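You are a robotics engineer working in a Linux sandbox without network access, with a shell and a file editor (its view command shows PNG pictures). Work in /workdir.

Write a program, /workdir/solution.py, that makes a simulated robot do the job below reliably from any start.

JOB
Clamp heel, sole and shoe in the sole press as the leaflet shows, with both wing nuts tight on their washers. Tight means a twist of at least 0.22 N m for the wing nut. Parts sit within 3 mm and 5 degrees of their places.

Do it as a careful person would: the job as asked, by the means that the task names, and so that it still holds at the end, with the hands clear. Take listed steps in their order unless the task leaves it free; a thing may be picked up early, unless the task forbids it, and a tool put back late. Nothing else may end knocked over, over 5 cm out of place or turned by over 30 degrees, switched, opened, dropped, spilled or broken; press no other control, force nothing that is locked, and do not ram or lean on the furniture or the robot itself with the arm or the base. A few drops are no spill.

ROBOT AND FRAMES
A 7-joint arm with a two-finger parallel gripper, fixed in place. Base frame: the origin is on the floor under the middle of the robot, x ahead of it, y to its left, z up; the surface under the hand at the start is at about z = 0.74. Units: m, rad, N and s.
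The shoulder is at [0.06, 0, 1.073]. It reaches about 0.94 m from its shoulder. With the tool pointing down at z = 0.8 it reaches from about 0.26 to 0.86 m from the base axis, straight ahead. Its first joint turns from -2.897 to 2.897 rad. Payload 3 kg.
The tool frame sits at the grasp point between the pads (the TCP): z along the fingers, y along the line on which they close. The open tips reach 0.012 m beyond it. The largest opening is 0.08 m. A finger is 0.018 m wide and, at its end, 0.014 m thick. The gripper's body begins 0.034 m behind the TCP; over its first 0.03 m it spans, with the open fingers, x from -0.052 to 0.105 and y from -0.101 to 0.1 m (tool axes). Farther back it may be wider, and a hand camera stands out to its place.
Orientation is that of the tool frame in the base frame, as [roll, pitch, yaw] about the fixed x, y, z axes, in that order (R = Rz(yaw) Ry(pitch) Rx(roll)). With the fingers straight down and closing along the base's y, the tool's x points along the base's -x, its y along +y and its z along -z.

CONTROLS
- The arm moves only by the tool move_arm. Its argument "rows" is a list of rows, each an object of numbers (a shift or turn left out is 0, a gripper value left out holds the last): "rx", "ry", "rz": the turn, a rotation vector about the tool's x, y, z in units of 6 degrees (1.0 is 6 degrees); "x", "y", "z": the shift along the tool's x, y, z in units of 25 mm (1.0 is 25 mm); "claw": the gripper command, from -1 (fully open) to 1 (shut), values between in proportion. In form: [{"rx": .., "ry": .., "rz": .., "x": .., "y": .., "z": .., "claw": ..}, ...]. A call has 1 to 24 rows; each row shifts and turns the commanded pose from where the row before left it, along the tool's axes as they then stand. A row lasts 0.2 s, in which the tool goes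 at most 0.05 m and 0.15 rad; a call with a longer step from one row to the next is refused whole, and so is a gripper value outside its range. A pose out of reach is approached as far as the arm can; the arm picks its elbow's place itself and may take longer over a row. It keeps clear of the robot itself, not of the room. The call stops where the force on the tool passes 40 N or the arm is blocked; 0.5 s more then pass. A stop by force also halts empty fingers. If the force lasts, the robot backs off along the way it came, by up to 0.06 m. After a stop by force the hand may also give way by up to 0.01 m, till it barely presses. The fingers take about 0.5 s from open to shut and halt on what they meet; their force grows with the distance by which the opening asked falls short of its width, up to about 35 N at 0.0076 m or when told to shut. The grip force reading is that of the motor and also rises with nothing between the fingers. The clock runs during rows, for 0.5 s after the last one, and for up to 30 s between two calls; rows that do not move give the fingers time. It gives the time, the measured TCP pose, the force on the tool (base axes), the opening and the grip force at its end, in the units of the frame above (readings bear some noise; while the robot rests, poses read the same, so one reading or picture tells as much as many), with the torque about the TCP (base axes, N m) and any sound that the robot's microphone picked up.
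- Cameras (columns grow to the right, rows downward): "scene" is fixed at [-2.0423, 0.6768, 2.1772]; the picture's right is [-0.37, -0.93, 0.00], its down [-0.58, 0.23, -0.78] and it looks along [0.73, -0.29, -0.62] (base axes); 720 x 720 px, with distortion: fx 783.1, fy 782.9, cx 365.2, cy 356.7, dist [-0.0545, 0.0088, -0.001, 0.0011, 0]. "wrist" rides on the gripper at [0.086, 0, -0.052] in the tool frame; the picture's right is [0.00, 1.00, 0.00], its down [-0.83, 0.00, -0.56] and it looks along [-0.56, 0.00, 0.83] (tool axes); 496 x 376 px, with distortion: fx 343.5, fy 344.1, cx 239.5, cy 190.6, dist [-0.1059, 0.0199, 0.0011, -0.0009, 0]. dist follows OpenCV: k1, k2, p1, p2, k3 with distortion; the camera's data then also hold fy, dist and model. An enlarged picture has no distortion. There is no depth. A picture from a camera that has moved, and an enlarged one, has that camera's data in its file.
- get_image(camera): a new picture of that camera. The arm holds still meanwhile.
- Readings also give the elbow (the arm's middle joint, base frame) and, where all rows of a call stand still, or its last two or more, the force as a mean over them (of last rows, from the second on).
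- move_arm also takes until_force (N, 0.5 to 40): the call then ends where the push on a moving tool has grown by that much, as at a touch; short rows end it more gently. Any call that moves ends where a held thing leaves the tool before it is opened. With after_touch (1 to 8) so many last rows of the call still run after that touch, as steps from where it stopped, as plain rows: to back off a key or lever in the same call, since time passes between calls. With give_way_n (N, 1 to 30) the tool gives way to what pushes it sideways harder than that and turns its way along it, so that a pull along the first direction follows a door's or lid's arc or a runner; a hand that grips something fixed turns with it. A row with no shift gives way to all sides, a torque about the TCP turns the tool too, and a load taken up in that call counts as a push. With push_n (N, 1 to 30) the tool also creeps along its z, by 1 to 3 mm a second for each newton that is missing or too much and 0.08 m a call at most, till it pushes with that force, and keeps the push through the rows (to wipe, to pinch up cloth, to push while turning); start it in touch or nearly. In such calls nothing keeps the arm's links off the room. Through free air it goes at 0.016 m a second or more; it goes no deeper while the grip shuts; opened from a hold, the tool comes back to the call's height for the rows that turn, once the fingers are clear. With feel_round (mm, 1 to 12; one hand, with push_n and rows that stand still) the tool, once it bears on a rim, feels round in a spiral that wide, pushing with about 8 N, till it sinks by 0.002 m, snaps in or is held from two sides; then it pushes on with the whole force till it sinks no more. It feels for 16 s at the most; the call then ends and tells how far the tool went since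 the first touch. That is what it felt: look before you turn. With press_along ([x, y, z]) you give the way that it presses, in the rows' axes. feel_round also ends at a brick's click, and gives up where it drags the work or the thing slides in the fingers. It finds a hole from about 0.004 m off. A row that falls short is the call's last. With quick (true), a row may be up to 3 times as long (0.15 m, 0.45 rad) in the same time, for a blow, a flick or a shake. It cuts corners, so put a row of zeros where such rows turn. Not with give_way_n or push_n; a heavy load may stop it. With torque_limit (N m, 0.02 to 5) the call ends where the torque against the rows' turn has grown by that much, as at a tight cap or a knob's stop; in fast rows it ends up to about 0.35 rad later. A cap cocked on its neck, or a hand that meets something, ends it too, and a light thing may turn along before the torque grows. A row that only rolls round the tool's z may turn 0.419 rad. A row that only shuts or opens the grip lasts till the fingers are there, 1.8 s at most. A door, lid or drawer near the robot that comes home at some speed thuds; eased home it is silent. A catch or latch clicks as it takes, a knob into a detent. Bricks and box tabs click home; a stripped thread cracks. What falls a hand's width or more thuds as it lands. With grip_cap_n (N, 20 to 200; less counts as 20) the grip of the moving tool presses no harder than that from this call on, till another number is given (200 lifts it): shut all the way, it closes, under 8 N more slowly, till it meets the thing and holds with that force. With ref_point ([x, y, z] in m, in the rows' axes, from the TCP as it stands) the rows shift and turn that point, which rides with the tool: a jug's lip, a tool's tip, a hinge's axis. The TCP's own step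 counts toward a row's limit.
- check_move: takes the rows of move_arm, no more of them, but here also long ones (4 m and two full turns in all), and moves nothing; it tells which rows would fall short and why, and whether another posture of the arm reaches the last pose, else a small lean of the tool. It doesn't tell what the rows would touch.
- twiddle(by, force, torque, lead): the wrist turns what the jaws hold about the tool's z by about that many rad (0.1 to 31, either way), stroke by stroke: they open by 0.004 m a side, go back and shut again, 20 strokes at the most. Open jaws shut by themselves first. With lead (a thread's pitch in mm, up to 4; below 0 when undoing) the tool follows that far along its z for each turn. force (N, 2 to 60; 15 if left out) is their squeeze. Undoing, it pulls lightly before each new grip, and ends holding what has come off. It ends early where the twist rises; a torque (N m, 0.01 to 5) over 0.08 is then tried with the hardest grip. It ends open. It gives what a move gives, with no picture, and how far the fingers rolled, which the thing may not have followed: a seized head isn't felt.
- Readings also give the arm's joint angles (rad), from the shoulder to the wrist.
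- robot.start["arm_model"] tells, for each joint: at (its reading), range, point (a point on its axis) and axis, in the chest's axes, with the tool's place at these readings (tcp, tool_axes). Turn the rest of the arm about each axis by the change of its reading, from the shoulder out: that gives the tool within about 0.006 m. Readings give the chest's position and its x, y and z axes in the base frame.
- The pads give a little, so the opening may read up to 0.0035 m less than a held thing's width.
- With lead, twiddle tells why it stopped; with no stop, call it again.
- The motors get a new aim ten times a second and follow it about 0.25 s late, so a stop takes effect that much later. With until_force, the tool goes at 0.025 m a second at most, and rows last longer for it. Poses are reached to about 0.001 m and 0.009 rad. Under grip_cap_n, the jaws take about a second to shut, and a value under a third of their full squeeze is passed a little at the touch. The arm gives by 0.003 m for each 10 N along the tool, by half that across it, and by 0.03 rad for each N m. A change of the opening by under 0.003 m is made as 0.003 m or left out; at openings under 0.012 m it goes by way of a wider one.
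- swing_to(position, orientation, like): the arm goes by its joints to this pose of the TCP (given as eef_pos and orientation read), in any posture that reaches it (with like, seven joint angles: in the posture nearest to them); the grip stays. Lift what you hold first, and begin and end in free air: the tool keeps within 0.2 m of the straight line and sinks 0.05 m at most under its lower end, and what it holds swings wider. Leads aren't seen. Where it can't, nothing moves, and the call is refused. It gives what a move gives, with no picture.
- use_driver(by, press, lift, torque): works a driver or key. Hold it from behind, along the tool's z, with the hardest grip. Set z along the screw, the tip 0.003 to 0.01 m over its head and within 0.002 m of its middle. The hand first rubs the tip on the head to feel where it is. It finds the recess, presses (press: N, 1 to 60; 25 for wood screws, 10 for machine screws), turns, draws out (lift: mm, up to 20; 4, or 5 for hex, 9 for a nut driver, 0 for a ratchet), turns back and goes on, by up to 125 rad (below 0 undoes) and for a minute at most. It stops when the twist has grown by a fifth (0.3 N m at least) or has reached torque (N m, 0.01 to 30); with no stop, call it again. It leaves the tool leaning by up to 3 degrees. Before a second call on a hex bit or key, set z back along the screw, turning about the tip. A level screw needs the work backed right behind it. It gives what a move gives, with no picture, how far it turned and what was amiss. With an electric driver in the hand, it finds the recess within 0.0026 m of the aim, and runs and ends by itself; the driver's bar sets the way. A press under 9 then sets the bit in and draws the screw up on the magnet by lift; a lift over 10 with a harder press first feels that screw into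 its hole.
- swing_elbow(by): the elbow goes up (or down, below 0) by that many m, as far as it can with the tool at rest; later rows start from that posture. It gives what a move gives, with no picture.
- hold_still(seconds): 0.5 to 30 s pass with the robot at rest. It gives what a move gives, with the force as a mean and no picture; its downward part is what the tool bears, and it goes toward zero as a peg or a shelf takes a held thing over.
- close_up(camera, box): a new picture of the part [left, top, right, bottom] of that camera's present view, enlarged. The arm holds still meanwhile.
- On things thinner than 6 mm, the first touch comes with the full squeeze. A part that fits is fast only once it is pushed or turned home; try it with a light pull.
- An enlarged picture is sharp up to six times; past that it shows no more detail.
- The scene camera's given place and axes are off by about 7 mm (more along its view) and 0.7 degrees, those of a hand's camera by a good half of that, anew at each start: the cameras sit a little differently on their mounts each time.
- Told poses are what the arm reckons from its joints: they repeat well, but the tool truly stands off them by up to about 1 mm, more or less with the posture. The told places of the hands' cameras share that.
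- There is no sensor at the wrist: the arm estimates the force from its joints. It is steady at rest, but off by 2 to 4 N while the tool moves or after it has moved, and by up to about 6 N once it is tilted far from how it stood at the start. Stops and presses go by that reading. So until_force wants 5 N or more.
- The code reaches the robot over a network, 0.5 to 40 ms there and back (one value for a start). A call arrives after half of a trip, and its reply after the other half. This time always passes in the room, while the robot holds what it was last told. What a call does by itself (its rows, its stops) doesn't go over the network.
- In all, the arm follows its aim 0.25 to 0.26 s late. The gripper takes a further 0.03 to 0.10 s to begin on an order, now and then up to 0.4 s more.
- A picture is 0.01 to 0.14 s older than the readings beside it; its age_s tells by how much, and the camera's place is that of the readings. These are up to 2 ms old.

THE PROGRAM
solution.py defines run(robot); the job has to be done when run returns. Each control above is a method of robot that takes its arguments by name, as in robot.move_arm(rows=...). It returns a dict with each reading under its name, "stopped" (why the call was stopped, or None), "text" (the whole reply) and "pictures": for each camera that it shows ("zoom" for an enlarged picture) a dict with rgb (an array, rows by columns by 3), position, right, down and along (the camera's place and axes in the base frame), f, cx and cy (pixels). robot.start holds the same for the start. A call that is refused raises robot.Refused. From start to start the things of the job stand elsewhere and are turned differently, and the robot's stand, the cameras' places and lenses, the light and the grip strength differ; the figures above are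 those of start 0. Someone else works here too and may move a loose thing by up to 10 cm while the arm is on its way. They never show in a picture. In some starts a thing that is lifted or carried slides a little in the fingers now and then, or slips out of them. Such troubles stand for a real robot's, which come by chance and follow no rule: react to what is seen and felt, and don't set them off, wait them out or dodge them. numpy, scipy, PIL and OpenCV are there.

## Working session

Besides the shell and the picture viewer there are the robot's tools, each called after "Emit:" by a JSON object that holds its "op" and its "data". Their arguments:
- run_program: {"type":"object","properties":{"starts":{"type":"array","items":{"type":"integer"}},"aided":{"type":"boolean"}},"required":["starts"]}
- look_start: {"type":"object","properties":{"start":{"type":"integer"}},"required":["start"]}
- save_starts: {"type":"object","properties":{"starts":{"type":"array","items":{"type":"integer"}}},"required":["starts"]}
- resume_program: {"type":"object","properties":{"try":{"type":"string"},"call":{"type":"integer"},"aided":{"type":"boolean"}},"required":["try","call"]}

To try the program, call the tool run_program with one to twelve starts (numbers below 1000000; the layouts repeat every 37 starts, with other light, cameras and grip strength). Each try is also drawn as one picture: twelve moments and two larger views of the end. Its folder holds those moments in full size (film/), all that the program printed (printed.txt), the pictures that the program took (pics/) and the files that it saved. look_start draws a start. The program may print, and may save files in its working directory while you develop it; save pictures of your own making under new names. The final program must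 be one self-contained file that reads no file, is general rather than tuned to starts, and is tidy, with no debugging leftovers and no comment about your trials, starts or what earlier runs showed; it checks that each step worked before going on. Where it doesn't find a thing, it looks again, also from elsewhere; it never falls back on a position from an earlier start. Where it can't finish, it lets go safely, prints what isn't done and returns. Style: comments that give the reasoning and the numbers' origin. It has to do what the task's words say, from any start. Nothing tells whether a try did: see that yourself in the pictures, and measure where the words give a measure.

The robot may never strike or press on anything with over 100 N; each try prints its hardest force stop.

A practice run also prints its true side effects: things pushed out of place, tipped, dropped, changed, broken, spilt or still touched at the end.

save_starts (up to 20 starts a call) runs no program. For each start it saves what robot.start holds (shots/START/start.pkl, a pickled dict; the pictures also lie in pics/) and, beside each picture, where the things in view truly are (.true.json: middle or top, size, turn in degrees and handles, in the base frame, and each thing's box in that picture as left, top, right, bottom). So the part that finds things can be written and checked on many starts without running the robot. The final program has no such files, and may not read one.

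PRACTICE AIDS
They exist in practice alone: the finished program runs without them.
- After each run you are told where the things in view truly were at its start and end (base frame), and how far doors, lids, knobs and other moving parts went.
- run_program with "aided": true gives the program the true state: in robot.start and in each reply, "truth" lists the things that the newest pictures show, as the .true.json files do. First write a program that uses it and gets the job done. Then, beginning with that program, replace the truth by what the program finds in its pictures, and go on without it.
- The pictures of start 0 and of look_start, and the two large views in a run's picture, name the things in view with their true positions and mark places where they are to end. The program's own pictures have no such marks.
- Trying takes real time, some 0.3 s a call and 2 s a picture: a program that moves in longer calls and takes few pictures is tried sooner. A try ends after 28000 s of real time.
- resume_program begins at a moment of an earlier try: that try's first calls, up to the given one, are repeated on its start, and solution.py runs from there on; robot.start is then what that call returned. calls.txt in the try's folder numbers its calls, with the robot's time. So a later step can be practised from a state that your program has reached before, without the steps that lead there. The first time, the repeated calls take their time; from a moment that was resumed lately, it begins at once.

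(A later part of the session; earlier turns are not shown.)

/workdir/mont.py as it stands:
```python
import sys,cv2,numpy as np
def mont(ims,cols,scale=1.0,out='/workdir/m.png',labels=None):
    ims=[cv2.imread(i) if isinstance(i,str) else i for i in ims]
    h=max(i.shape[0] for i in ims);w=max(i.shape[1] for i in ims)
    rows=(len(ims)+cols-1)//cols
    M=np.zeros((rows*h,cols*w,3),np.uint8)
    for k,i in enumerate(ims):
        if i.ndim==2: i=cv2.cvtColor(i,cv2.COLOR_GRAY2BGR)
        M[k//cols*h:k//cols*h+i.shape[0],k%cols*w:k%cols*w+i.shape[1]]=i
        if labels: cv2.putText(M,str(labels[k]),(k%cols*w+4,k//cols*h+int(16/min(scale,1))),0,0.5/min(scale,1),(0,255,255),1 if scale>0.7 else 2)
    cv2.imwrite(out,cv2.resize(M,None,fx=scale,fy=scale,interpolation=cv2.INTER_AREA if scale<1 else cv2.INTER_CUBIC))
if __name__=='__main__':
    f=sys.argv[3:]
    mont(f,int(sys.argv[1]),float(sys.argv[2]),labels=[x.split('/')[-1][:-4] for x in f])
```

```bash
cd /workdir && ls && wc -l src/*.py && cat src/a_geom.py src/b_models.py
```

```text
__pycache__
aid.py
aided_stack.py
c1.py
c2.py
cal28.pkl
cals.pkl
cals2.pkl
col.py
dev.py
dev2.py
dv.py
g1.py
g2.pkl
g2.py
g3.py
g3_0.5_1.pkl
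g3_0.5_2.2.pkl
g3_0_1.pkl
g3_0_2.2.pkl
g4.py
g5.py
g6.py
g7.py
g8.py
g9.py
lib0.py
m.png
m2.png
mont.py
mount2.pkl
old
pics
runs
shoe2.pkl
shots
show.py
show2.py
solution.py
src
start0
survey_prog.py
t1.py
t2.py
tab.py
  166 src/a_geom.py
   86 src/b_models.py
  275 src/c_sight.py
  140 src/d_arm.py
  667 total
from functools import lru_cache

import cv2
import numpy as np
from scipy.spatial import ConvexHull
from scipy.spatial.transform import Rotation

# ---------------------------------------------------------------- poses and solids

inv = np.linalg.inv
norm = np.linalg.norm


def shift(x=0.0, y=0.0, z=0.0):
    T = np.eye(4)
    T[:3, 3] = x, y, z
    return T


def turn(x=0.0, y=0.0, z=0.0):
    """The pose turned by the rotation vector (x, y, z), in degrees."""
    T = np.eye(4)
    T[:3, :3] = cv2.Rodrigues(np.radians([x, y, z]))[0]
    return T


def nudge(d):
    """The pose given by three shifts and a rotation vector."""
    return shift(*d[:3]) @ turn(*d[3:6])


def rotvec(T):
    return Rotation.from_matrix(T[:3, :3]).as_rotvec(degrees=True)


def carry(T, points):
    return np.asarray(points, float) @ T[:3, :3].T + T[:3, 3]


def unit(v):
    return v / np.maximum(norm(v, axis=-1, keepdims=True), 1e-12)


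def wrap(angle):
    return (angle + 180) % 360 - 180


def yaw_of(T):
    """The turn about the vertical that is left once the tilt of an upright thing is taken out."""
    return np.degrees(np.arctan2(T[1, 0] - T[0, 1], T[0, 0] + T[1, 1]))


def tilt_of(T):
    return np.degrees(np.arccos(np.clip(T[2, 2], -1, 1)))


def gap_between(A, B):
    """How far two poses are apart: (mm, degrees)."""
    return norm((A - B)[:3, 3]), norm(rotvec(inv(A) @ B))


class Solid:
    """A convex body, with the colour by which it is sought (None: it only hides and hinders)."""

    def __init__(self, corners, colour=None):
        corners = np.asarray(corners, float)
        hull = ConvexHull(corners)
        self.colour = colour
        self.corners = corners[hull.vertices]
        self.planes = np.unique(hull.equations.round(6), axis=0)
        ends, normals = [], []
        for i, neighbours in enumerate(hull.neighbors):
            for k, j in enumerate(neighbours):
                if i < j and hull.equations[i, :3] @ hull.equations[j, :3] < 0.99999:
                    ends.append(corners[np.delete(hull.simplices[i], k)])
                    normals.append(hull.equations[[i, j], :3])
        self.ends, self.normals = np.array(ends), np.array(normals)
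        self.wire = np.vstack([self.corners, self.edge_points(5)[0]])

    def edge_points(self, spacing):
        """Points along the edges, each with the edge's direction and the normals of its two faces."""
        start, span = self.ends[:, 0], self.ends[:, 1] - self.ends[:, 0]
        counts = np.ceil(norm(span, axis=1) / spacing).astype(int)
        edge = np.repeat(np.arange(len(span)), counts)
        part = (np.arange(len(edge)) - (np.cumsum(counts) - counts)[edge] + 0.5) / counts[edge]
        return start[edge] + span[edge] * part[:, None], unit(span)[edge], self.normals[edge]

    def distance(self, points):
        """How far the points are outside (never too much; below zero inside)."""
        return (self.planes[:, :3] @ points.T + self.planes[:, 3:]).max(0)

    def hit(self, eye, rays, grow=0.0):
        """The multiple of each ray at which it enters the body; infinite where it misses."""
        rate = self.planes[:, :3] @ rays.T + 1e-12
        t = (grow - self.planes @ np.r_[eye, 1])[:, None] / rate
        enter, leave = np.where(rate < 0, t, 0).max(0), np.where(rate > 0, t, np.inf).min(0)
        return np.where(enter < leave, enter, np.inf)


def box(x0, x1, y0, y1, z0, z1, colour=None):
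    return Solid([(x, y, z) for x in (x0, x1) for y in (y0, y1) for z in (z0, z1)], colour)


def prism(outline, z0, z1, colour=None):
    return Solid([(x, y, z) for x, y in outline for z in (z0, z1)], colour)


def ring(x, y, z, radius, count=24):
    a = np.arange(count) * 2 * np.pi / count
    return np.c_[x + radius * np.cos(a), y + radius * np.sin(a), np.full(count, z)]


def turned(x, y, profile, colour=None, count=24):
    """A round body from (radius, height) pairs."""
    return Solid(np.vstack([ring(x, y, z, r, count) for r, z in profile]), colour)


class Shape:
    """Convex solids and marks (lines on them, such as a hole's rim), with points along all edges."""

    def __init__(self, solids, marks=()):
        self.solids = list(solids)
        self.corners = np.vstack([s.corners for s in self.solids])
        self.middle = (self.corners.min(0) + self.corners.max(0)) / 2
        self.size = np.ptp(self.corners, axis=0).max()
        self.colours = list(dict.fromkeys(s.colour for s in self.solids if s.colour))
        samples = []
        for k, solid in enumerate(self.solids):
            if solid.colour:
                points, along, normals = solid.edge_points(min(3, self.size / 45))
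                # Where two solids of one colour join, no edge shows.
                keep = np.ones(len(points), bool)
                for other in self.solids:
                    if other is not solid and other.colour == solid.colour:
                        keep &= other.distance(points) > 0.05
                samples.append((points[keep], along[keep], normals[keep], np.full(keep.sum(), k)))
        for line in marks:
            samples.append((line, unit(np.gradient(line, axis=0)), np.zeros((len(line), 2, 3)), np.full(len(line), -1)))
        if samples:
            self.points, self.along, self.normals, self.owner = map(np.concatenate, zip(*samples))

    def edges_from(self, eye):
        """The edge points that show from there, and for each the colour that ends at it ("" if none)."""
        facing = np.einsum("pfi,pi->pf", self.normals, unit(eye - self.points))
        contour = facing[:, 0] * facing[:, 1] < 0
        crease = (facing.min(1) > 0.15) & ((self.normals[:, 0] * self.normals[:, 1]).sum(1) < 0.6)
        index = np.flatnonzero(contour | crease | (self.owner < 0))
        owner = self.owner[index]
        colour = np.where(contour[index], np.array([s.colour or "" for s in self.solids])[owner], "")
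        shows = np.ones(len(index), bool)
        for k, solid in enumerate(self.solids):
            t = np.where(owner == k, np.inf, solid.hit(eye, self.points[index] - eye, -0.05))
            shows &= t > 1
            colour[(t < np.inf) & (colour == (solid.colour or ""))] = ""
        return index[shows], colour[shows]


class Thing:
    """A shape at a pose in the press frame (None while that isn't known)."""

    def __init__(self, shape, pose=None):
        self.shape, self.pose = shape, pose

    @property
    def middle(self):
        return carry(self.pose, self.shape.middle)
from a_geom import *
# ---------------------------------------------------------------- the shapes of the things
# Sizes are measured in enlarged pictures from several sides. The press frame has its origin on
# the board under the middle of the press, x from HEEL to TOE and z up.

STUD_X, STUD_TOP = 150.0, 145.0
PLATE_TOP, BENCH_TOP = 14.0, -9.0
STAND_Y, STAND_TOP = -170.0, 56.0

# The sole's outline as (x, left edge, right edge). Heel and toe pad are cut to the same line.
SOLE_LINE = np.array([
    (-119, 1, -1), (-117.5, 8.6, -8.6), (-114, 16.7, -16.7), (-108, 22.4, -22.6), (-100, 26.6, -26.7),
    (-92, 28.4, -27.9), (-75, 29.4, -28.1), (-64, 29.3, -27.6), (-55, 28.9, -25.8), (-38, 28.4, -22.8),
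    (-24, 29.1, -21.4), (-12, 30.1, -20.8), (0, 32.7, -23.1), (12, 36.2, -27.6), (19, 37.6, -30.5),
    (34, 40.0, -37.8), (45, 40.6, -40.1), (60, 39.0, -40.5), (73, 36.1, -39.8), (86, 30.8, -36.1),
    (99, 24.0, -30.6), (110, 17.1, -24.1), (116, 12.0, -18.8), (119, 6.8, -13.2)])


def sole_outline(x0, x1):
    part = SOLE_LINE[(SOLE_LINE[:, 0] >= x0) & (SOLE_LINE[:, 0] <= x1)]
    return np.vstack([part[:, [0, 2]], part[::-1, :2]])


def arches(*sections):
    """Points on the shoe's rounded cross-sections, each given as (x, left edge, right edge, height)."""
    return [(x, (left + right) / 2 + side * wide * (left - right) / 2, high * height)
            for x, left, right, height in sections for side in (-1, 1)
            for wide, high in ((1, 0), (0.98, 0.25), (0.88, 0.5), (0.66, 0.76), (0.25, 0.98))]


PINS = [(-114.5, 22.7), (-114.5, -22.7), (-59.3, 33.3), (-58.8, -30.5),
        (45.6, 45.0), (45.1, -43.5), (109.4, 23.0), (109.2, -28.6)]
PRESS = Shape(
    [box(-169.6, 169.6, -59.7, 59.7, 2.5, PLATE_TOP - 0.3, "green"), prism(sole_outline(19, 119), 14, 30, "red"),
     box(-54, -50, -17, 17, 14, 22)]
    + [turned(x, y, [(3, 14), (3, 41), (1.1, 49)], "grey", 12) for x, y in PINS]
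    + [turned(x, 0, [(7.5, 14), (7.5, 19)], count=12) for x in (-STUD_X, STUD_X)]
    + [turned(x, 0, [(4, 14), (4, STUD_TOP - 1.7), (3, STUD_TOP)], "grey") for x in (-STUD_X, STUD_X)])
BOARD = Shape(
    [box(-420, 420, -220, 100, BENCH_TOP, 0), box(-900, 580, -245, 500, -50, BENCH_TOP)]
    + [box(x - 8, x + 8, STAND_Y - 25, STAND_Y + 25, 0, STAND_TOP, "tan") for x in (-125, 125)]
    + [box(-390, -340, y - 5, y + 5, 0, 8, "tan") for y in (10, -130)]   # rests for the sole,
    + [box(238, 282, y - 5, y + 5, 0, 8, "tan") for y in (27.5, -7.5)]   # the heel
    + [box(341, 349, y - 20, y + 20, 0, 8, "tan") for y in (10, -50)])   # and the washers
LEAFLET = Shape([Solid([(x, y + back, z) for x in (-210, 210) for y, z in ((-96, 0), (38, 265))
                        for back in (0, 3)], "grey")])

HEEL = Shape([prism(sole_outline(-119, -55) + [87, 0], 0, 16, "brown")])
SOLE = Shape([prism(sole_outline(a, b), 0, 6, "tan") for a, b in
              ((-119, -55), (-55, -38), (-38, -12), (-12, 0), (0, 19), (19, 119))])
# The yellow last shows above the shoe's collar, given as (x, middle, half width, height).
COLLAR = [(-110.2, 0, 2.9, 52), (-107, 0.2, 8.6, 50.6), (-98, 0, 14.7, 50), (-88, 0.2, 16.5, 48.7),
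          (-72, 0.5, 17.9, 46.7), (-52, 1.1, 17.9, 44.3), (-35, 2.7, 15.7, 47.3), (-19.3, 3.8, 12.5, 54.2),
          (-14, 4.3, 3.4, 65.5), (-94, 0, 5, 68), (-24, 3.8, 4, 69)]
SHOE = Shape(
    [Solid([(x, y + side * half, z) for x, y, half, z in COLLAR for side in (-1, 1)], "yellow"),
     Solid(arches((-114, 6, -6, 40), (-108, 16, -16, 43), (-96, 23, -23, 43), (-75, 25, -24, 43), (-12, 26, -17, 43))),
     Solid(arches((-12, 26, -17, 62), (15, 32, -25, 50))),
     Solid(arches((15, 32, -25, 49), (35, 35.5, -34, 42), (55, 35.5, -36, 37), (75, 31, -35, 33),
                  (95, 22, -27, 27), (108, 13, -19, 20), (113, 5, -11, 13)))],
    [ring(-68, 0, 70, 4.7)])
BAR = Shape([prism([(sx * x, sy * y) for sx in (-1, 1) for sy in (-1, 1) for x, y in ((168, 13), (165, 16))],
                   0, 18, "tan"),
             box(-84.5, -38.5, -13, 13, -8, 0, "red"),
             box(58.5, 80.5, -14, 14, -43, 0, "tan"), box(58.5, 80.5, -14, 14, -49, -43, "red")],
            [ring(x, 0, 18, 5) for x in (-STUD_X, STUD_X)])
WASHER = Shape([turned(0, 0, [(13, 0), (13, 2.4)], "grey", 32)], [ring(0, 0, 2.4, 4.5, 48)])
WING = [(6.3, 2.2), (16, 6), (21, 14), (19.8, 22), (13.2, 22.8), (6.5, 11.6)]
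NUT = Shape([turned(0, 0, [(8.5, 0), (8.5, 11)], "brass")]
            + [Solid([(side * x, y, z) for x, z in WING for y in (-1.7, 1.7)], "brass") for side in (-1, 1)],
            [ring(0, 0, 11, 4.25), ring(0, 0, 0, 4.25)])


@lru_cache(None)
def fingers(opening):
    """The fingers in the tool frame. They flare outward from the pads toward the hand."""
    pad = [(9, 0, 12), (9, 14, 12), (9, 0, -8), (9, 15, -8)]
    shank = [(9, 2, -8), (9, 15, -8), (10.5, 10, -37), (10.5, 27, -37)]
    return Shape(Solid([(end * x, side * (opening / 2 + y), z) for x, y, z in piece for end in (-1, 1)], "grey")
                 for side in (-1, 1) for piece in (pad, shank))


HAND = Shape([Solid([(end * x, y, z) for x, z in ((14, -36), (23, -50), (30, -100))
                     for y in (-101, 101) for end in (-1, 1)]),
              box(-53, 0, -28, 28, -100, -36), box(62, 106, -24, 24, -110, -34),   # plug and camera
              box(0, 106, -24, 24, -115, -80), turned(0, 0, [(50, -100), (55, -270)], count=12)])
```

```bash
cd /workdir && cat src/c_sight.py src/d_arm.py
```

```text
from b_models import *
# ---------------------------------------------------------------- seeing

# With the board scaled to BOARD_COLOUR, each material keeps to one curve from shade to light:
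# red minus green and green minus blue at these levels of green, then the range of green.
BOARD_COLOUR = np.array([146.0, 131, 105])
LEVELS = (0, 20, 50, 100, 170)
COLOURS = {
    "wood": ((0, 7, 12, 14.5, 15), (0, 9, 16, 24, 28), (0, 300)),
    "tan": ((0, 17, 26, 30, 27), (0, 14, 26, 38, 50), (15, 300)),
    "brass": ((3, 14, 20, 25, 25), (0, 17, 37, 65, 85), (8, 300)),
    "yellow": ((0, 3, 7, 11, 13), (0, 17, 40, 70, 85), (70, 300)),
    "brown": ((4, 15, 15, 14, 14), (0, 7, 6, 5, 5), (5, 70)),
    "red": ((25, 50, 74, 90, 90), (0, 9, 15, 20, 20), (0, 130)),
    "green": ((0, -5, -9, -11, -10), (0, 1, 2, 2, 2), (15, 170)),
    "grey": ((0, 1, 1, 1, 0), (0, 0, 0, 0, -2), (0, 300)),
}
NAMES = list(COLOURS)


def colour_gain(pictures):
    """The factors that bring the light wood in the pictures to BOARD_COLOUR."""
    pixels = np.vstack([rgb[::4, ::4].reshape(-1, 3) for rgb in pictures]) + 1.0
    red, blue = pixels[:, 0] / pixels[:, 1], pixels[:, 2] / pixels[:, 1]
    wood = pixels[(red > 1.02) & (red < 1.3) & (blue > 0.66) & (blue < 0.92)]
    if len(wood) < 100:
        return np.ones(3)
    return BOARD_COLOUR / np.median(wood[wood[:, 1] >= np.percentile(wood[:, 1], 30)], axis=0)


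def pick_up(image, places):
    """The image's values at places (..., 2) between the pixels."""
    flat = places.reshape(-1, 1, 2).astype(np.float32)
    values = [cv2.remap(image, flat[i:i + 30000], None, cv2.INTER_LINEAR, borderMode=cv2.BORDER_REPLICATE)
              for i in range(0, len(flat), 30000)]
    return np.concatenate(values or [[]]).reshape(places.shape[:-1] + image.shape[2:])


class View:
    """An undistorted picture of the hand camera, with the poses of camera and tool in the press frame."""

    def __init__(self, picture, tool, mount, opening, gain):
        self.rgb, self.f = picture["rgb"], picture["f"]
        self.centre = np.array([picture["cx"], picture["cy"]]) - 0.5
        self.size = np.array(self.rgb.shape[1::-1])
        self.tool, self.camera, self.opening = tool, tool @ mount, opening
        self.balance(gain)

    def balance(self, gain):
        """Works out for each pixel how likely each material is."""
        self.image = cv2.GaussianBlur((self.rgb * gain).astype(np.float32), (0, 0), 0.8)
        red, green, blue = cv2.split(cv2.GaussianBlur(self.image, (0, 0), 0.7))
        odds = []
        for warm, yellow, (darkest, lightest) in COLOURS.values():
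            warm, yellow = np.interp(green, LEVELS, warm), np.interp(green, LEVELS, yellow)
            expected = np.minimum(green + warm, 255 * gain[0])   # red is the first to be overexposed
            misfit = ((red - expected) / (2.5 + 0.1 * abs(warm))) ** 2 \
                + ((green - blue - yellow) / (3 + 0.12 * abs(yellow))) ** 2 \
                + ((green - np.clip(green, darkest, lightest)) / 6) ** 2
            odds.append((1 + misfit / 6) ** -6 / (1 + 0.02 * abs(warm) + 0.02 * abs(yellow)))
        self.share = dict(zip(NAMES, (odds / (sum(odds) + 1e-4)).astype(np.float32)))

    def project(self, points):
        """Pixel places and depths of points in the press frame."""
        seen = carry(inv(self.camera), points)
        return seen[..., :2] / np.maximum(seen[..., 2:], 1) * self.f + self.centre, seen[..., 2]

    def rays(self, places):
        ahead = np.concatenate([(places - self.centre) / self.f, np.ones_like(places[..., :1])], -1)
        return ahead @ self.camera[:3, :3].T

    def paint(self, things, grow=0.0):
        """Depth and colour number of the things at every second pixel."""
        pixels = np.dstack(np.meshgrid(*(np.arange(0.0, n, 2) for n in self.size)))
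        depth, colour = np.full(pixels.shape[:2], 1e6, np.float32), np.full(pixels.shape[:2], -1)
        for thing in things:
            eye = carry(inv(thing.pose), self.camera[:3, 3])
            for solid in thing.shape.solids:
                places, far = self.project(carry(thing.pose, solid.corners))
                margin = 2 + 2 * grow * self.f / max(far.min(), 1) + 1e6 * (far.min() < 1)
                (u0, v0), (u1, v1) = np.clip([places.min(0) - margin, places.max(0) + margin], 0, 2000).astype(int) // 2
                patch = np.s_[v0:v1, u0:u1]
                if depth[patch].size:
                    rays = self.rays(pixels[patch].reshape(-1, 2)) @ thing.pose[:3, :3]
                    met = solid.hit(eye, rays, grow).reshape(depth[patch].shape)
                    colour[patch][met < depth[patch]] = NAMES.index(solid.colour) if solid.colour else -1
                    depth[patch] = np.minimum(depth[patch], met)
        return depth, colour

    def expect(self, things, slack=1.5):
        """Notes where the fingers and known things hide the view, and whose colour they account for."""
        depth, colour = self.paint(things, 0.5)
        hand = self.paint([Thing(fingers(round(self.opening)), self.tool)], slack)[0]
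        colour[hand < depth] = NAMES.index("grey")
        self.depth = cv2.erode(np.minimum(depth, hand), np.ones((3, 3)))
        self.taken = {name: cv2.dilate(np.float32(colour == k), np.ones((3, 3))) for k, name in enumerate(NAMES)}

    def shows(self, points):
        """Pixel places and depths of points, and whether each is in the picture and not hidden."""
        places, depth = self.project(points)
        inside = (places > 3).all(-1) & (places < self.size - 4).all(-1) & (depth > 20)
        u, v = np.moveaxis(np.clip(places, 0, self.size - 2).round().astype(int) // 2, -1, 0)
        return places, depth, inside & (depth < self.depth[v, u] + 3 + 4 * depth / self.f)

    def match(self, shape, pose, reach, by_colour):
        """Seeks the shape's edges up to reach mm to either side of where the pose puts them.

        Gives the edge points, the directions of search, the distances found and their weights. By
        colour only the outline is sought, which is sure from afar; else every edge, which is exact."""
        index, colour = shape.edges_from(carry(inv(pose), self.camera[:3, 3]))
        points = carry(pose, shape.points[index])
        places, depth, keep = self.shows(points)
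        keep &= (colour != "") | (not by_colour)
        if not keep.any():
            return np.zeros((0, 3)), np.zeros((0, 3)), np.zeros(0), np.zeros(0)
        index, colour, points, places, depth = index[keep], colour[keep], points[keep], places[keep], depth[keep]
        out = unit(np.cross(points - self.camera[:3, 3], shape.along[index] @ pose[:3, :3].T))
        out[(out * (shape.normals[index].sum(1) @ pose[:3, :3].T)).sum(1) < 0] *= -1
        across = (out @ self.camera[:3, :3])[:, :2]
        scale, across = norm(across, axis=1) * depth / self.f, unit(across)
        span = max(2.0, reach / np.median(scale))
        pace = max(0.5, span / 16)
        half = 5 if by_colour else 1
        steps = np.arange(-np.ceil(span / pace) - half - 1, np.ceil(span / pace) + half + 2) * pace
        lines = places[:, None] + across[:, None] * steps[:, None]
        if by_colour:
            values = np.zeros(lines.shape[:2])
            for name in set(colour):
                own = lines[colour == name]
                values[colour == name] = pick_up(self.share[name], own) * (pick_up(self.taken[name], own) < 0.5)
            sums = np.cumsum(values, 1) - values / 2
            change = (2 * sums[:, half:-half] - sums[:, :-2 * half] - sums[:, 2 * half:]) / half / 0.6
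        else:
            aside = across[:, None, ::-1] * [1.5, -1.5]
            values = sum(pick_up(self.image, lines + k * aside) for k in (-1, 0, 1)) / 3
            change = norm(values[:, 2:] - values[:, :-2], axis=2) / 8
        steps = steps[half + 1:-half - 1]
        before, here, after = change[:, :-2], change[:, 1:-1], change[:, 2:]
        peaks = here * ((here > before) & (here >= after))
        best = np.arange(len(points)), (peaks * np.exp(-0.8 * (steps / span) ** 2)).argmax(1)
        fine = (before - after)[best] / np.minimum((before - 2 * here + after)[best], -1e-6) / 2
        found = (steps[best[1]] + np.clip(fine, -1, 1) * pace) * scale
        return points, out, found, np.clip(1.4 * peaks[best] - 0.4, 0, 1)


def motion(axes, lever):
    """Turns small shifts and turns (degrees) on given axes into those of a point lever away from them."""
    return np.block([[axes, np.radians(np.cross(axes.T, lever).T)], [np.zeros((3, 3)), axes]])


FREE = (30, 30, 30, 20, 20, 20)      # how far a fit may go: mm along x, y, z, then degrees about them
LYING = (30, 30, 0.3, 0.2, 0.2, 20)


def fit(shape, pose, views, spread, reach, mount_spread=(0,) * 6):
    """Fits a pose that is up to reach mm off to the views. With mount_spread it also corrects the
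    camera's place on the hand, in all views alike."""
    rounds = [(r, True) for r in np.geomspace(reach, 2.5, int(2 + reach ** 0.5))] * (reach > 2) \
        + [(1.6, False), (1.2, False), (0.8, False), (0.8, False)]
    spread, gone = np.r_[spread, mount_spread], np.zeros(12)
    jitter = np.diag([0.25] * 3 + [0.04] * 3) ** 2   # what each view's own pose is off by
    for reach, by_colour in rounds:
        middle = carry(pose, shape.middle)
        matches = [view.match(shape, pose, reach, by_colour) for view in views]
        step = np.zeros(12)
        for _ in range(4):
            stiffness, pull = np.eye(12), -gone
            for view, (points, out, found, weight) in zip(views, matches):
                link = np.c_[np.eye(6), -motion(view.camera[:3, :3], middle - view.camera[:3, 3])] * spread
                slope = np.c_[out, np.radians(np.cross(points - middle, out))]
                miss = found - slope @ link @ step
                weight = weight / (1 + (miss / (0.1 + reach / 3)) ** 2) / (0.5 + reach / 3) ** 2
                H, g = slope.T * weight @ slope, slope.T @ (weight * found)
                soften = link.T @ inv(np.eye(6) + H @ jitter)
                stiffness, pull = stiffness + soften @ H @ link, pull + soften @ g
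            step = np.linalg.solve(stiffness, pull)
        gone = gone + step
        pose = shift(*middle) @ nudge((step * spread)[:6]) @ shift(*-middle) @ pose
        for view in views:
            view.camera = view.camera @ nudge((step * spread)[6:])
    return pose


def agreement(shape, pose, views):
    """From 0 to 1: how well colours fill the shape and end at its outline, and edges lie on its edges."""
    filled = area = met = sought = 0.0
    for view in views:
        depth, colour = view.paint([Thing(shape, pose)])
        scale = np.median(depth[depth < 1e6]) / view.f if depth.min() < 1e6 else 1
        band = 2 * int(min(shape.size / 5, 15) / scale / 2) + 1
        around = (cv2.dilate(np.uint8(colour >= 0), np.ones((band, band))) > 0) & (depth == 1e6)
        for name in shape.colours:
            share, own = view.share[name][::2, ::2], (colour == NAMES.index(name)) & (depth < view.depth + 3)
            filled += share[own].sum() * scale ** 2
            area += (own.sum() + share[around & (view.taken[name] == 0)].sum()) * scale ** 2
        found, weight = view.match(shape, pose, 2, False)[2:]
        met += (np.sqrt(weight) * (abs(found) < 0.45 + 0.6 * scale)).sum()
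        sought += len(found)
    return np.sqrt(filled / (area + 1) * met / (sought + 5))


def footprint(shape, rest):
    """Points just under the top of a resting shape, by colour, and points beside it; from its middle."""
    place = rest @ shift(*-shape.middle)
    corners = carry(place, shape.corners)
    border = min(shape.size / 8, 10)
    low, high = corners.min(0) - 2 * border, corners.max(0) + 2 * border
    cell = np.sqrt(np.prod((high - low)[:2]) / 900)
    grid = np.mgrid[low[0]:high[0]:cell, low[1]:high[1]:cell, 0:1].reshape(3, -1).T
    eye = np.array([0, 0, 1e5])
    hits = np.array([s.hit(carry(inv(place), eye), (grid - eye) @ rest[:3, :3]) for s in shape.solids])
    inside = hits.min(0) < np.inf
    tops = eye + (grid - eye)[inside] * hits.min(0)[inside, None] - [0, 0, 1.5]
    colour = np.array([s.colour or "" for s in shape.solids])[hits.argmin(0)[inside]]
    main = tops[colour == shape.colours[0]]
    away = norm(grid[:, None, :2] - main[:, :2], axis=2)
    beside = np.c_[grid[:, :2], main[away.argmin(1), 2]][abs(away.min(1) - 1.3 * border) < cell]
    groups = [(name, tops[colour == name], weight) for name, weight in zip(shape.colours, (1, 0.3))]
    return [(name, points[::1 + len(points) // 40], weight)
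            for name, points, weight in groups + [(shape.colours[0], beside, -0.8)] if len(points)]


def presence(views, name, points):
    """How surely a colour is at points in space: its least share in the views that show them."""
    least = np.full(points.shape[:-1], 2.0)
    for view in views:
        places, _, shown = view.shows(points)
        share = view.share[name].copy()
        share[cv2.resize(view.taken[name], share.shape[::-1]) > 0] *= 0.4
        least[shown] = np.minimum(least[shown], pick_up(share, places[shown]))
    return np.where(least > 1, 0.3, least)


def guesses(shape, rests, views, low, high, count):
    """Likely poses within a box: many are thrown over the shape's colour, and the best are varied."""
    chance, name, seeds = np.random.default_rng(0), shape.colours[0], []
    for view in views:
        pixels = np.argwhere((view.share[name][::2, ::2] > 0.5) & (view.taken[name] == 0))[:, ::-1] * 2.0
        if len(pixels):
            rays, eye = view.rays(chance.choice(pixels, 4000)), view.camera[:3, 3]
            seeds.append(eye + rays * ((chance.uniform(low[2], high[2], 4000) - eye[2]) / rays[:, 2])[:, None])
    seeds = np.vstack(seeds + [np.zeros((0, 3))])
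    seeds = seeds[((seeds > low) & (seeds < high)).all(1)]
    seeds = seeds[presence(views, name, seeds) > 0.35]
    found = []
    for rest in rests * (len(seeds) > 0):
        groups = footprint(shape, rest)
        turns = Rotation.from_euler("z", chance.uniform(0, 360, (3000, 1)), degrees=True)
        places = chance.choice(seeds, 3000) - turns.apply(chance.choice(groups[0][1], 3000))
        for width in (1, 0.7, 0.5, 0.3, 0.2, 0):
            axes = turns.as_matrix().swapaxes(1, 2)
            score = sum(weight * presence(views, colour, places[:, None] + points @ axes).mean(1)
                        for colour, points, weight in groups)
            ends = places[:, None] + np.array([[0.5, 0, 0], [-0.5, 0, 0]]) * shape.size @ axes
            best, left = [], score.copy()
            for _ in range(count + 6):   # the best ones that differ from each other
                best.append(left.argmax())
                left[norm(ends - ends[best[-1]], axis=2).max(1) < shape.size / 4] = -9
            if width:
                vary = chance.normal(size=(len(best) * 60, 6)) * width * (np.arange(len(best) * 60) % 60 > 0)[:, None]
                again = np.repeat(best, 60)
                places = places[again] + vary[:, :3] * (2 + shape.size / 25)
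                turns = Rotation.from_rotvec(vary[:, 3:] * [3, 3, 10], degrees=True) * turns[again]
        for i in best:
            pose = shift(*places[i]) @ turn(*turns[i].as_rotvec(degrees=True)) @ rest @ shift(*-shape.middle)
            found.append((score[i], pose))
    found.sort(key=lambda entry: -entry[0])
    return [pose for score, pose in found[:count] if score > 0.3]


def recognise(shape, rests, views, low, high, count=6, spread=FREE):
    """The fitted poses of the best guesses, as (agreement, pose), best first."""
    poses = [fit(shape, pose, views, spread, min(12, shape.size / 7))
             for pose in guesses(shape, rests, views, low, high, count)]
    return sorted(((agreement(shape, pose, views), pose) for pose in poses), key=lambda entry: -entry[0])
from a_geom import *
# ---------------------------------------------------------------- the arm

DOWN = np.diag([-1.0, 1, -1, 1])
# The hand camera's nominal place and axes in the tool frame, from the robot's description.
CAMERA = shift(86, 0, -52) @ turn(y=-34.2) @ turn(z=90)


def tool_at(x, y, z, heading):
    """Fingers straight down; heading is the way in which the camera then looks."""
    return shift(x, y, z) @ turn(z=heading) @ DOWN


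def heading_of(T):
    return yaw_of(T @ DOWN)


def lean_of(T):
    return rotvec(T @ DOWN @ turn(z=-heading_of(T)))


class Arm:
    """Moves the tool to poses given in a work frame (at first the base, later the press)."""

    def __init__(self, robot):
        self.robot = robot
        self.frame = np.eye(4)
        model = robot.start["arm_model"]
        chest = np.eye(4)
        chest[:3, :3] = np.transpose(robot.start["chest axes"])
        chest[:3, 3] = np.multiply(robot.start["chest position"], 1000)
        self.rest = np.array(model["at"])
        self.range = np.array(model["range"])
        self.pivots = carry(chest, np.multiply(model["point"], 1000))
        self.axes = unit(np.array(model["axis"]) @ chest[:3, :3].T)
        self.take(robot.start)
        self.rest_tool = self.told.copy()
        self.aim = self.told.copy()

    def take(self, reply):
        self.reply = reply
        self.told = shift(*np.multiply(reply["eef_pos"], 1000))
        self.told[:3, :3] = Rotation.from_euler("xyz", reply["orientation"]).as_matrix()
        self.force = self.frame[:3, :3].T @ reply["contact_force"]
        self.opening = reply["opening"] * 1000

    @property
    def pose(self):
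        """Where the tool is by its readings."""
        return inv(self.frame) @ self.told

    @property
    def target(self):
        """Where the tool was last sent; rows count from there."""
        return inv(self.frame) @ self.aim

    def bearing(self, place):
        """The direction from the shoulder to a place."""
        d = np.asarray(place)[:2] - carry(inv(self.frame), self.pivots[0])[:2]
        return np.degrees(np.arctan2(d[1], d[0]))

    def twist(self, T):
        """The heading as counted from the bearing. The last joint allows -119 to 209 degrees."""
        return wrap(heading_of(T) - self.bearing(T[:3, 3]) - 45) + 45

    def chain(self, angles):
        """The tool's pose, and each joint's pivot and axis, in the base frame."""
        T, pivots, axes = np.eye(4), [], []
        for pivot, axis, angle in zip(self.pivots, self.axes, angles - self.rest):
            pivots.append(carry(T, pivot))
            axes.append(T[:3, :3] @ axis)
            joint = turn(*np.degrees(axis * angle))
            joint[:3, 3] = pivot - joint[:3, :3] @ pivot
            T = T @ joint
        return T @ self.rest_tool, np.array(pivots), np.array(axes)

    def posture(self, T):
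        """Joint angles for a pose, with the elbow up and no joint near its end, or None."""
        goal = self.frame @ T
        wrist = carry(goal, [0, 0, -207]) - self.pivots[0]
        swing = np.arctan2(wrist[1], wrist[0])
        angles = np.array([swing, 0.3, 0, 1.9, 0, 0.9, -np.radians(self.twist(T))])
        low, high = self.range[:, 0] + 0.1, self.range[:, 1] - 0.1
        low[2], high[2] = -0.5, 0.5
        low[3] = 0.7  # the arm is fully stretched at 0.47 rad, and clumsy near that
        for _ in range(30):
            now, pivots, axes = self.chain(angles)
            error = np.r_[(goal - now)[:3, 3] / 300, np.radians(rotvec(goal @ inv(now)))]
            if norm(error) < 0.002:
                return angles
            J = np.c_[np.cross(axes, now[:3, 3] - pivots) / 300, axes].T
            free = np.array([1, 1, 0.3, 1, 1, 1, 1])
            for _ in range(2):
                step = (J * free).T @ np.linalg.solve(J * free @ J.T + 1e-3 * np.eye(6), error)
                free = free * ~((angles <= low) & (step < 0) | (angles >= high) & (step > 0))
            angles = np.clip(angles + step * min(1, 0.5 / max(norm(step), 1e-9)), low, high)
        return None

    def reaches(self, *poses):
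        return all(self.posture(T) is not None for T in poses)

    def between(self, A, B, pace, spin=8.0):
        """Poses from A to B, a row apart, turning the way round that the wrist allows."""
        sweep = self.twist(B) - self.twist(A) + wrap(self.bearing(B[:3, 3]) - self.bearing(A[:3, 3]))
        heading, lean, way = heading_of(A), lean_of(A), (B - A)[:3, 3]
        tip = lean_of(B) - lean
        count = max(1, int(np.ceil(norm(way) / pace)), int(np.ceil((abs(sweep) + norm(tip)) / spin)))
        return [shift(*(A[:3, 3] + t * way)) @ turn(*(lean + t * tip)) @ turn(z=heading + t * sweep) @ DOWN
                for t in np.arange(1, count + 1) / count]

    def follow(self, path, **options):
        """Runs a list of poses as rows. False if the robot stopped before the end."""
        for first in range(0, len(path), 24):
            rows, before = [], self.target
            for T in path[first:first + 24]:
                step = inv(before) @ T
                values = np.r_[step[:3, 3] / 25, rotvec(step) / 6].round(6).tolist()
                rows.append(dict(zip(("x", "y", "z", "rx", "ry", "rz"), values)))
                before = T
            self.take(self.robot.move_arm(rows=rows, **options))
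            if self.reply["stopped"]:
                self.aim = self.told.copy()
                return False
            self.aim = self.frame @ before
        return True

    def move(self, *poses, pace=45.0, settle=0, **options):
        """Goes through the poses on straight lines, pace mm to a row."""
        path = [self.target]
        for T in poses:
            path += self.between(path[-1], T, pace)
        done = self.follow(path[1:] + path[-1:] * settle, **options)
        # Rows are relative, so the idea of the aim is drawn toward the readings to keep it from drifting.
        error = inv(self.aim) @ self.told
        near = norm(error[:3, 3]) < 4
        self.aim = self.aim @ nudge(np.r_[error[:3, 3], rotvec(error)] * (0.25 if near else 1))
        return done and near

    def jaws(self, width, **options):
        self.take(self.robot.move_arm(rows=[{"claw": float(np.clip(1 - width / 40, -1, 1))}], **options))
```

```bash
cd /workdir && cat dv.py t1.py t2.py aid.py
```

```text
import sys,pickle,glob,time
sys.path.insert(0,'/workdir/src')
from c_sight import *
from d_arm import CAMERA
from mont import mont
np.set_printoptions(precision=2,suppress=True,linewidth=170)
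def surveys(only=None):
    for f in sorted(glob.glob('runs/00[89]*/rec.pkl'),key=lambda f:int(f.split('start')[1].split('/')[0])):
        s=int(f.split('start')[1].split('/')[0])
        if only and s not in only: continue
        D=pickle.load(open(f,'rb'));D['s']=s
        r=inv(D['W'])[:3,3]; r2=np.round((r[:2]-[-10,-542])/50)*50+[-10,-542]
        D['W']=D['W']@shift(*(r[:2]-r2),-0.3)
        yield D
def truth(D,name):
    return [(carry(inv(D['W']),np.multiply(t['centre'],1000)),wrap(t['yaw']-yaw_of(D['W'])),t['tilt']) for t in D['things'] if t['name'].endswith(name)]
PAL=dict(wood=(110,110,110),tan=(0,140,255),brass=(255,0,255),yellow=(0,255,255),brown=(30,50,110),red=(0,0,255),green=(0,170,0),grey=(255,200,160))
def classes(v): return np.ascontiguousarray(sum(v.share[k][...,None]*np.array(c) for k,c in PAL.items()).astype(np.uint8)[::-1,::-1])
def draw(v,items,sc=1):
    im=cv2.resize(np.clip(v.image[:,:,::-1],0,255).astype(np.uint8),None,fx=sc,fy=sc)
    for sh,T in items:
        P,o,f,w=v.match(sh,T,2,False)
        for u,k in zip(v.project(P)[0],(abs(f)<0.7)&(w>0)): cv2.circle(im,tuple(np.round(((u+0.5)*sc-0.5)*16).astype(int)),8,(0,255,0) if k else (255,0,255),-1,cv2.LINE_AA,4)
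    return np.ascontiguousarray(im[::-1,::-1])
def six(T): return np.r_[T[:3,3],rotvec(T)]
def mk(D,tag,W,mount,gain): return [View(l['pic'],inv(W)@l['told'],mount,l.get('opening',80),gain) for l in D['L'] if l['tag']==tag]
from dv import *
out={};ims=[]
for D in surveys():
    t=time.time();B=shift(z=749);res=[]
    for l in [l for l in D['L'] if l['tag']=='search']:
        v=View(l['pic'],inv(B)@l['told'],CAMERA,80,colour_gain([l['pic']['rgb']]));v.expect([],8)
        r=recognise(PRESS,[np.eye(4)],[v],(-300,-900,5),(1000,900,25),3,(30,30,10,.5,.5,20));res.append(r[0] if r else (0,None))
    W=B@max(res,key=lambda r:r[0])[1];W=shift(*W[:3,3])@turn(z=yaw_of(W));e0=six(inv(D['W'])@W)[[0,1,2,5]]
    g=colour_gain([l['pic']['rgb'] for l in D['L'] if l['tag']=='cal'])
    vs=mk(D,'cal',W,CAMERA,g)
    for v in vs: v.expect([],8)
    P=fit(PRESS,np.eye(4),vs,(20,20,10,0,0,5),16,(6,6,6,1,1,1));P=fit(PRESS,P,vs,(20,20,10,0,0,5),2,(6,6,6,1,1,1));m=inv(vs[0].tool)@vs[0].camera
    print(D['s'],np.array([r[0] for r in res]),e0.round(),six(inv(D['W'])@W@P)[[0,1,2,5]],six(inv(CAMERA)@m),'%.2f %.1fs'%(agreement(PRESS,P,vs),time.time()-t),(BOARD_COLOUR/g).round())
    out[D['s']]=(W@P,m,g)
    if D['s'] in (1,3,9,12): ims+=[classes(v) for v in mk(D,'top',W,m,g)[::2]+mk(D,'nut',W,m,g)[:1]]
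pickle.dump(out,open('cals2.pkl','wb'));mont(ims,3,0.85)
from dv import *
cal=pickle.load(open('cals2.pkl','rb'));I=np.eye(4)
K=[('sole',SOLE,[I],None),('bar',BAR,[I,turn(y=-12),turn(x=90),turn(x=-90)],'bar'),('shoe',SHOE,[I],'shoe'),('block',HEEL,[I],'block'),('washer',WASHER,[I],'washer'),('nut',NUT,[I,turn(x=40),turn(y=19)@turn(x=90),turn(y=-19)@turn(x=90),turn(x=118)],'nut')]
def err(D,n,sh,r):
    a,T=r;c=carry(T,sh.middle);p,y,t=min(truth(D,n),key=lambda q:norm(q[0]-c))
    dy=wrap(np.degrees(np.arctan2(T[1,0],T[0,0]))-y);dy=wrap(2*dy)/2 if n=='nut' else 0 if n=='washer' else dy
    return '%.2f(%.1f,%.0f,%.0f)'%(a,norm(c-p),dy,tilt_of(T)-t) if norm(c-p)<50 else '%.2f(X)'%a
for D in surveys([int(a) for a in sys.argv[1:]]):
    W,m,g=cal[D['s']];known=[Thing(PRESS,I),Thing(BOARD,I)];top=mk(D,'top',W,m,g);t=time.time();o=o2=''
    for n,sh,rests,tag in K:
        for v in top: v.expect(known)
        r=recognise(sh,rests,top,(-520,-280,-8),(560,200,90),6);o+=' '+n[:3]+' '+' '.join(err(D,n,sh,x) for x in r[:3 if n in('nut','washer') else 1])
        vs=mk(D,tag,W,m,g)
        for v in vs: v.expect(known)
        for k in range(len(vs)//2):
            p=truth(D,n)[k][0];h=sh.size/2+20;r2=recognise(sh,rests,vs[2*k:2*k+2],(p[0]-h,p[1]-h,-8),(p[0]+h,p[1]+h,90),6);o2+=' '+n[:3]+' '+' '.join(err(D,n,sh,x) for x in r2[:1])
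        if r and n not in('nut','washer'): known.append(Thing(sh,r[0][1]))
    print(D['s'],o,'\n    ',o2,'%.0fs'%(time.time()-t))
import sys; sys.path.insert(0,"/workdir/src")
from d_arm import *
import pickle
np.set_printoptions(precision=1,suppress=True)
class Aid:
    def __init__(s,robot,W=None):
        s.robot=robot;s.A=Arm(robot);s.L=[]
        if W is None:
            so=[x for x in robot.start['truth'] if x['name']=='leather sole'][0]
            a=so['yaw']-90; W=shift(*np.multiply(so['centre'][:2],1000),748.7)@turn(z=a)@shift(365.5,60)
            r=inv(W)[:3,3]; r2=np.round((r[:2]-[-10,-542])/50)*50+[-10,-542]; W=W@shift(*(r[:2]-r2))
        s.A.frame=s.W=W
    def pos(s,n,tr=None): return [(carry(inv(s.W),np.multiply(t['centre'],1000)),round(wrap(t['yaw']-yaw_of(s.W))),t['tilt']) for t in (tr or s.robot.start['truth']) if t['name'].endswith(n)]
    def shot(s,tag,n=None,b=[0,0,496,376]):
        A=s.A;d=s.robot.close_up(camera='wrist',box=b)
        s.L.append(dict(tag=tag,pic=d['pictures']['zoom'],told=A.told,aim=A.aim,truth=d['truth'],q=A.reply['joint angles'],box=b,opening=A.opening))
        if n: print(tag,[(p.round(1).tolist(),y,t) for p,y,t in s.pos(n,d['truth'])])
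    def say(s,t): A=s.A;print(t,A.reply['time'],A.pose[:3,3],'h%.1f'%heading_of(A.pose),'F',A.force,'M',A.reply['moment'][2],'open',round(A.opening,1),'q3',A.reply['joint angles'][2],(A.reply['stopped'] or '')[:60])
    def up(s,z): T=s.A.target.copy();T[2,3]=z;s.A.move(T)
    def swing(s,T):
        A=s.A;G=A.frame@T;A.take(s.robot.swing_to(position=(G[:3,3]/1000).tolist(),orientation=Rotation.from_matrix(G[:3,:3]).as_euler('xyz').tolist(),like=A.posture(T).tolist()));A.aim=G
    def pick(s,x,y,z,h,w,cap=200):
        A=s.A;A.jaws(w);s.swing(tool_at(x,y,240,h));A.move(tool_at(x,y,z+30,h));s.shot('pre');A.move(tool_at(x,y,z,h),pace=10,settle=1);A.jaws(0,grip_cap_n=cap);s.say('grip');A.move(tool_at(x,y,z+20,h),pace=10);s.up(240)
    def place(s,x,y,z,h,w,n,over=25):
        A=s.A;A.move(tool_at(x,y,240,h),tool_at(x,y,z+over,h),settle=2);s.shot('held',n)
        A.move(tool_at(x,y,z-4,h),pace=3,until_force=6);s.say('down')
        if A.pose[2,3]>z+4:
            A.take(s.robot.move_arm(rows=[{}]*4,push_n=8,feel_round=5));A.aim=A.told.copy();s.say('felt')
        s.shot('down',n)
        if w: A.jaws(w);A.move(tool_at(x,y,z+40,h),pace=15);s.up(240);s.shot('after',n)
    def save(s): pickle.dump(dict(L=s.L,start=dict(s.robot.start),W=s.W),open('rec.pkl','wb'))
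```

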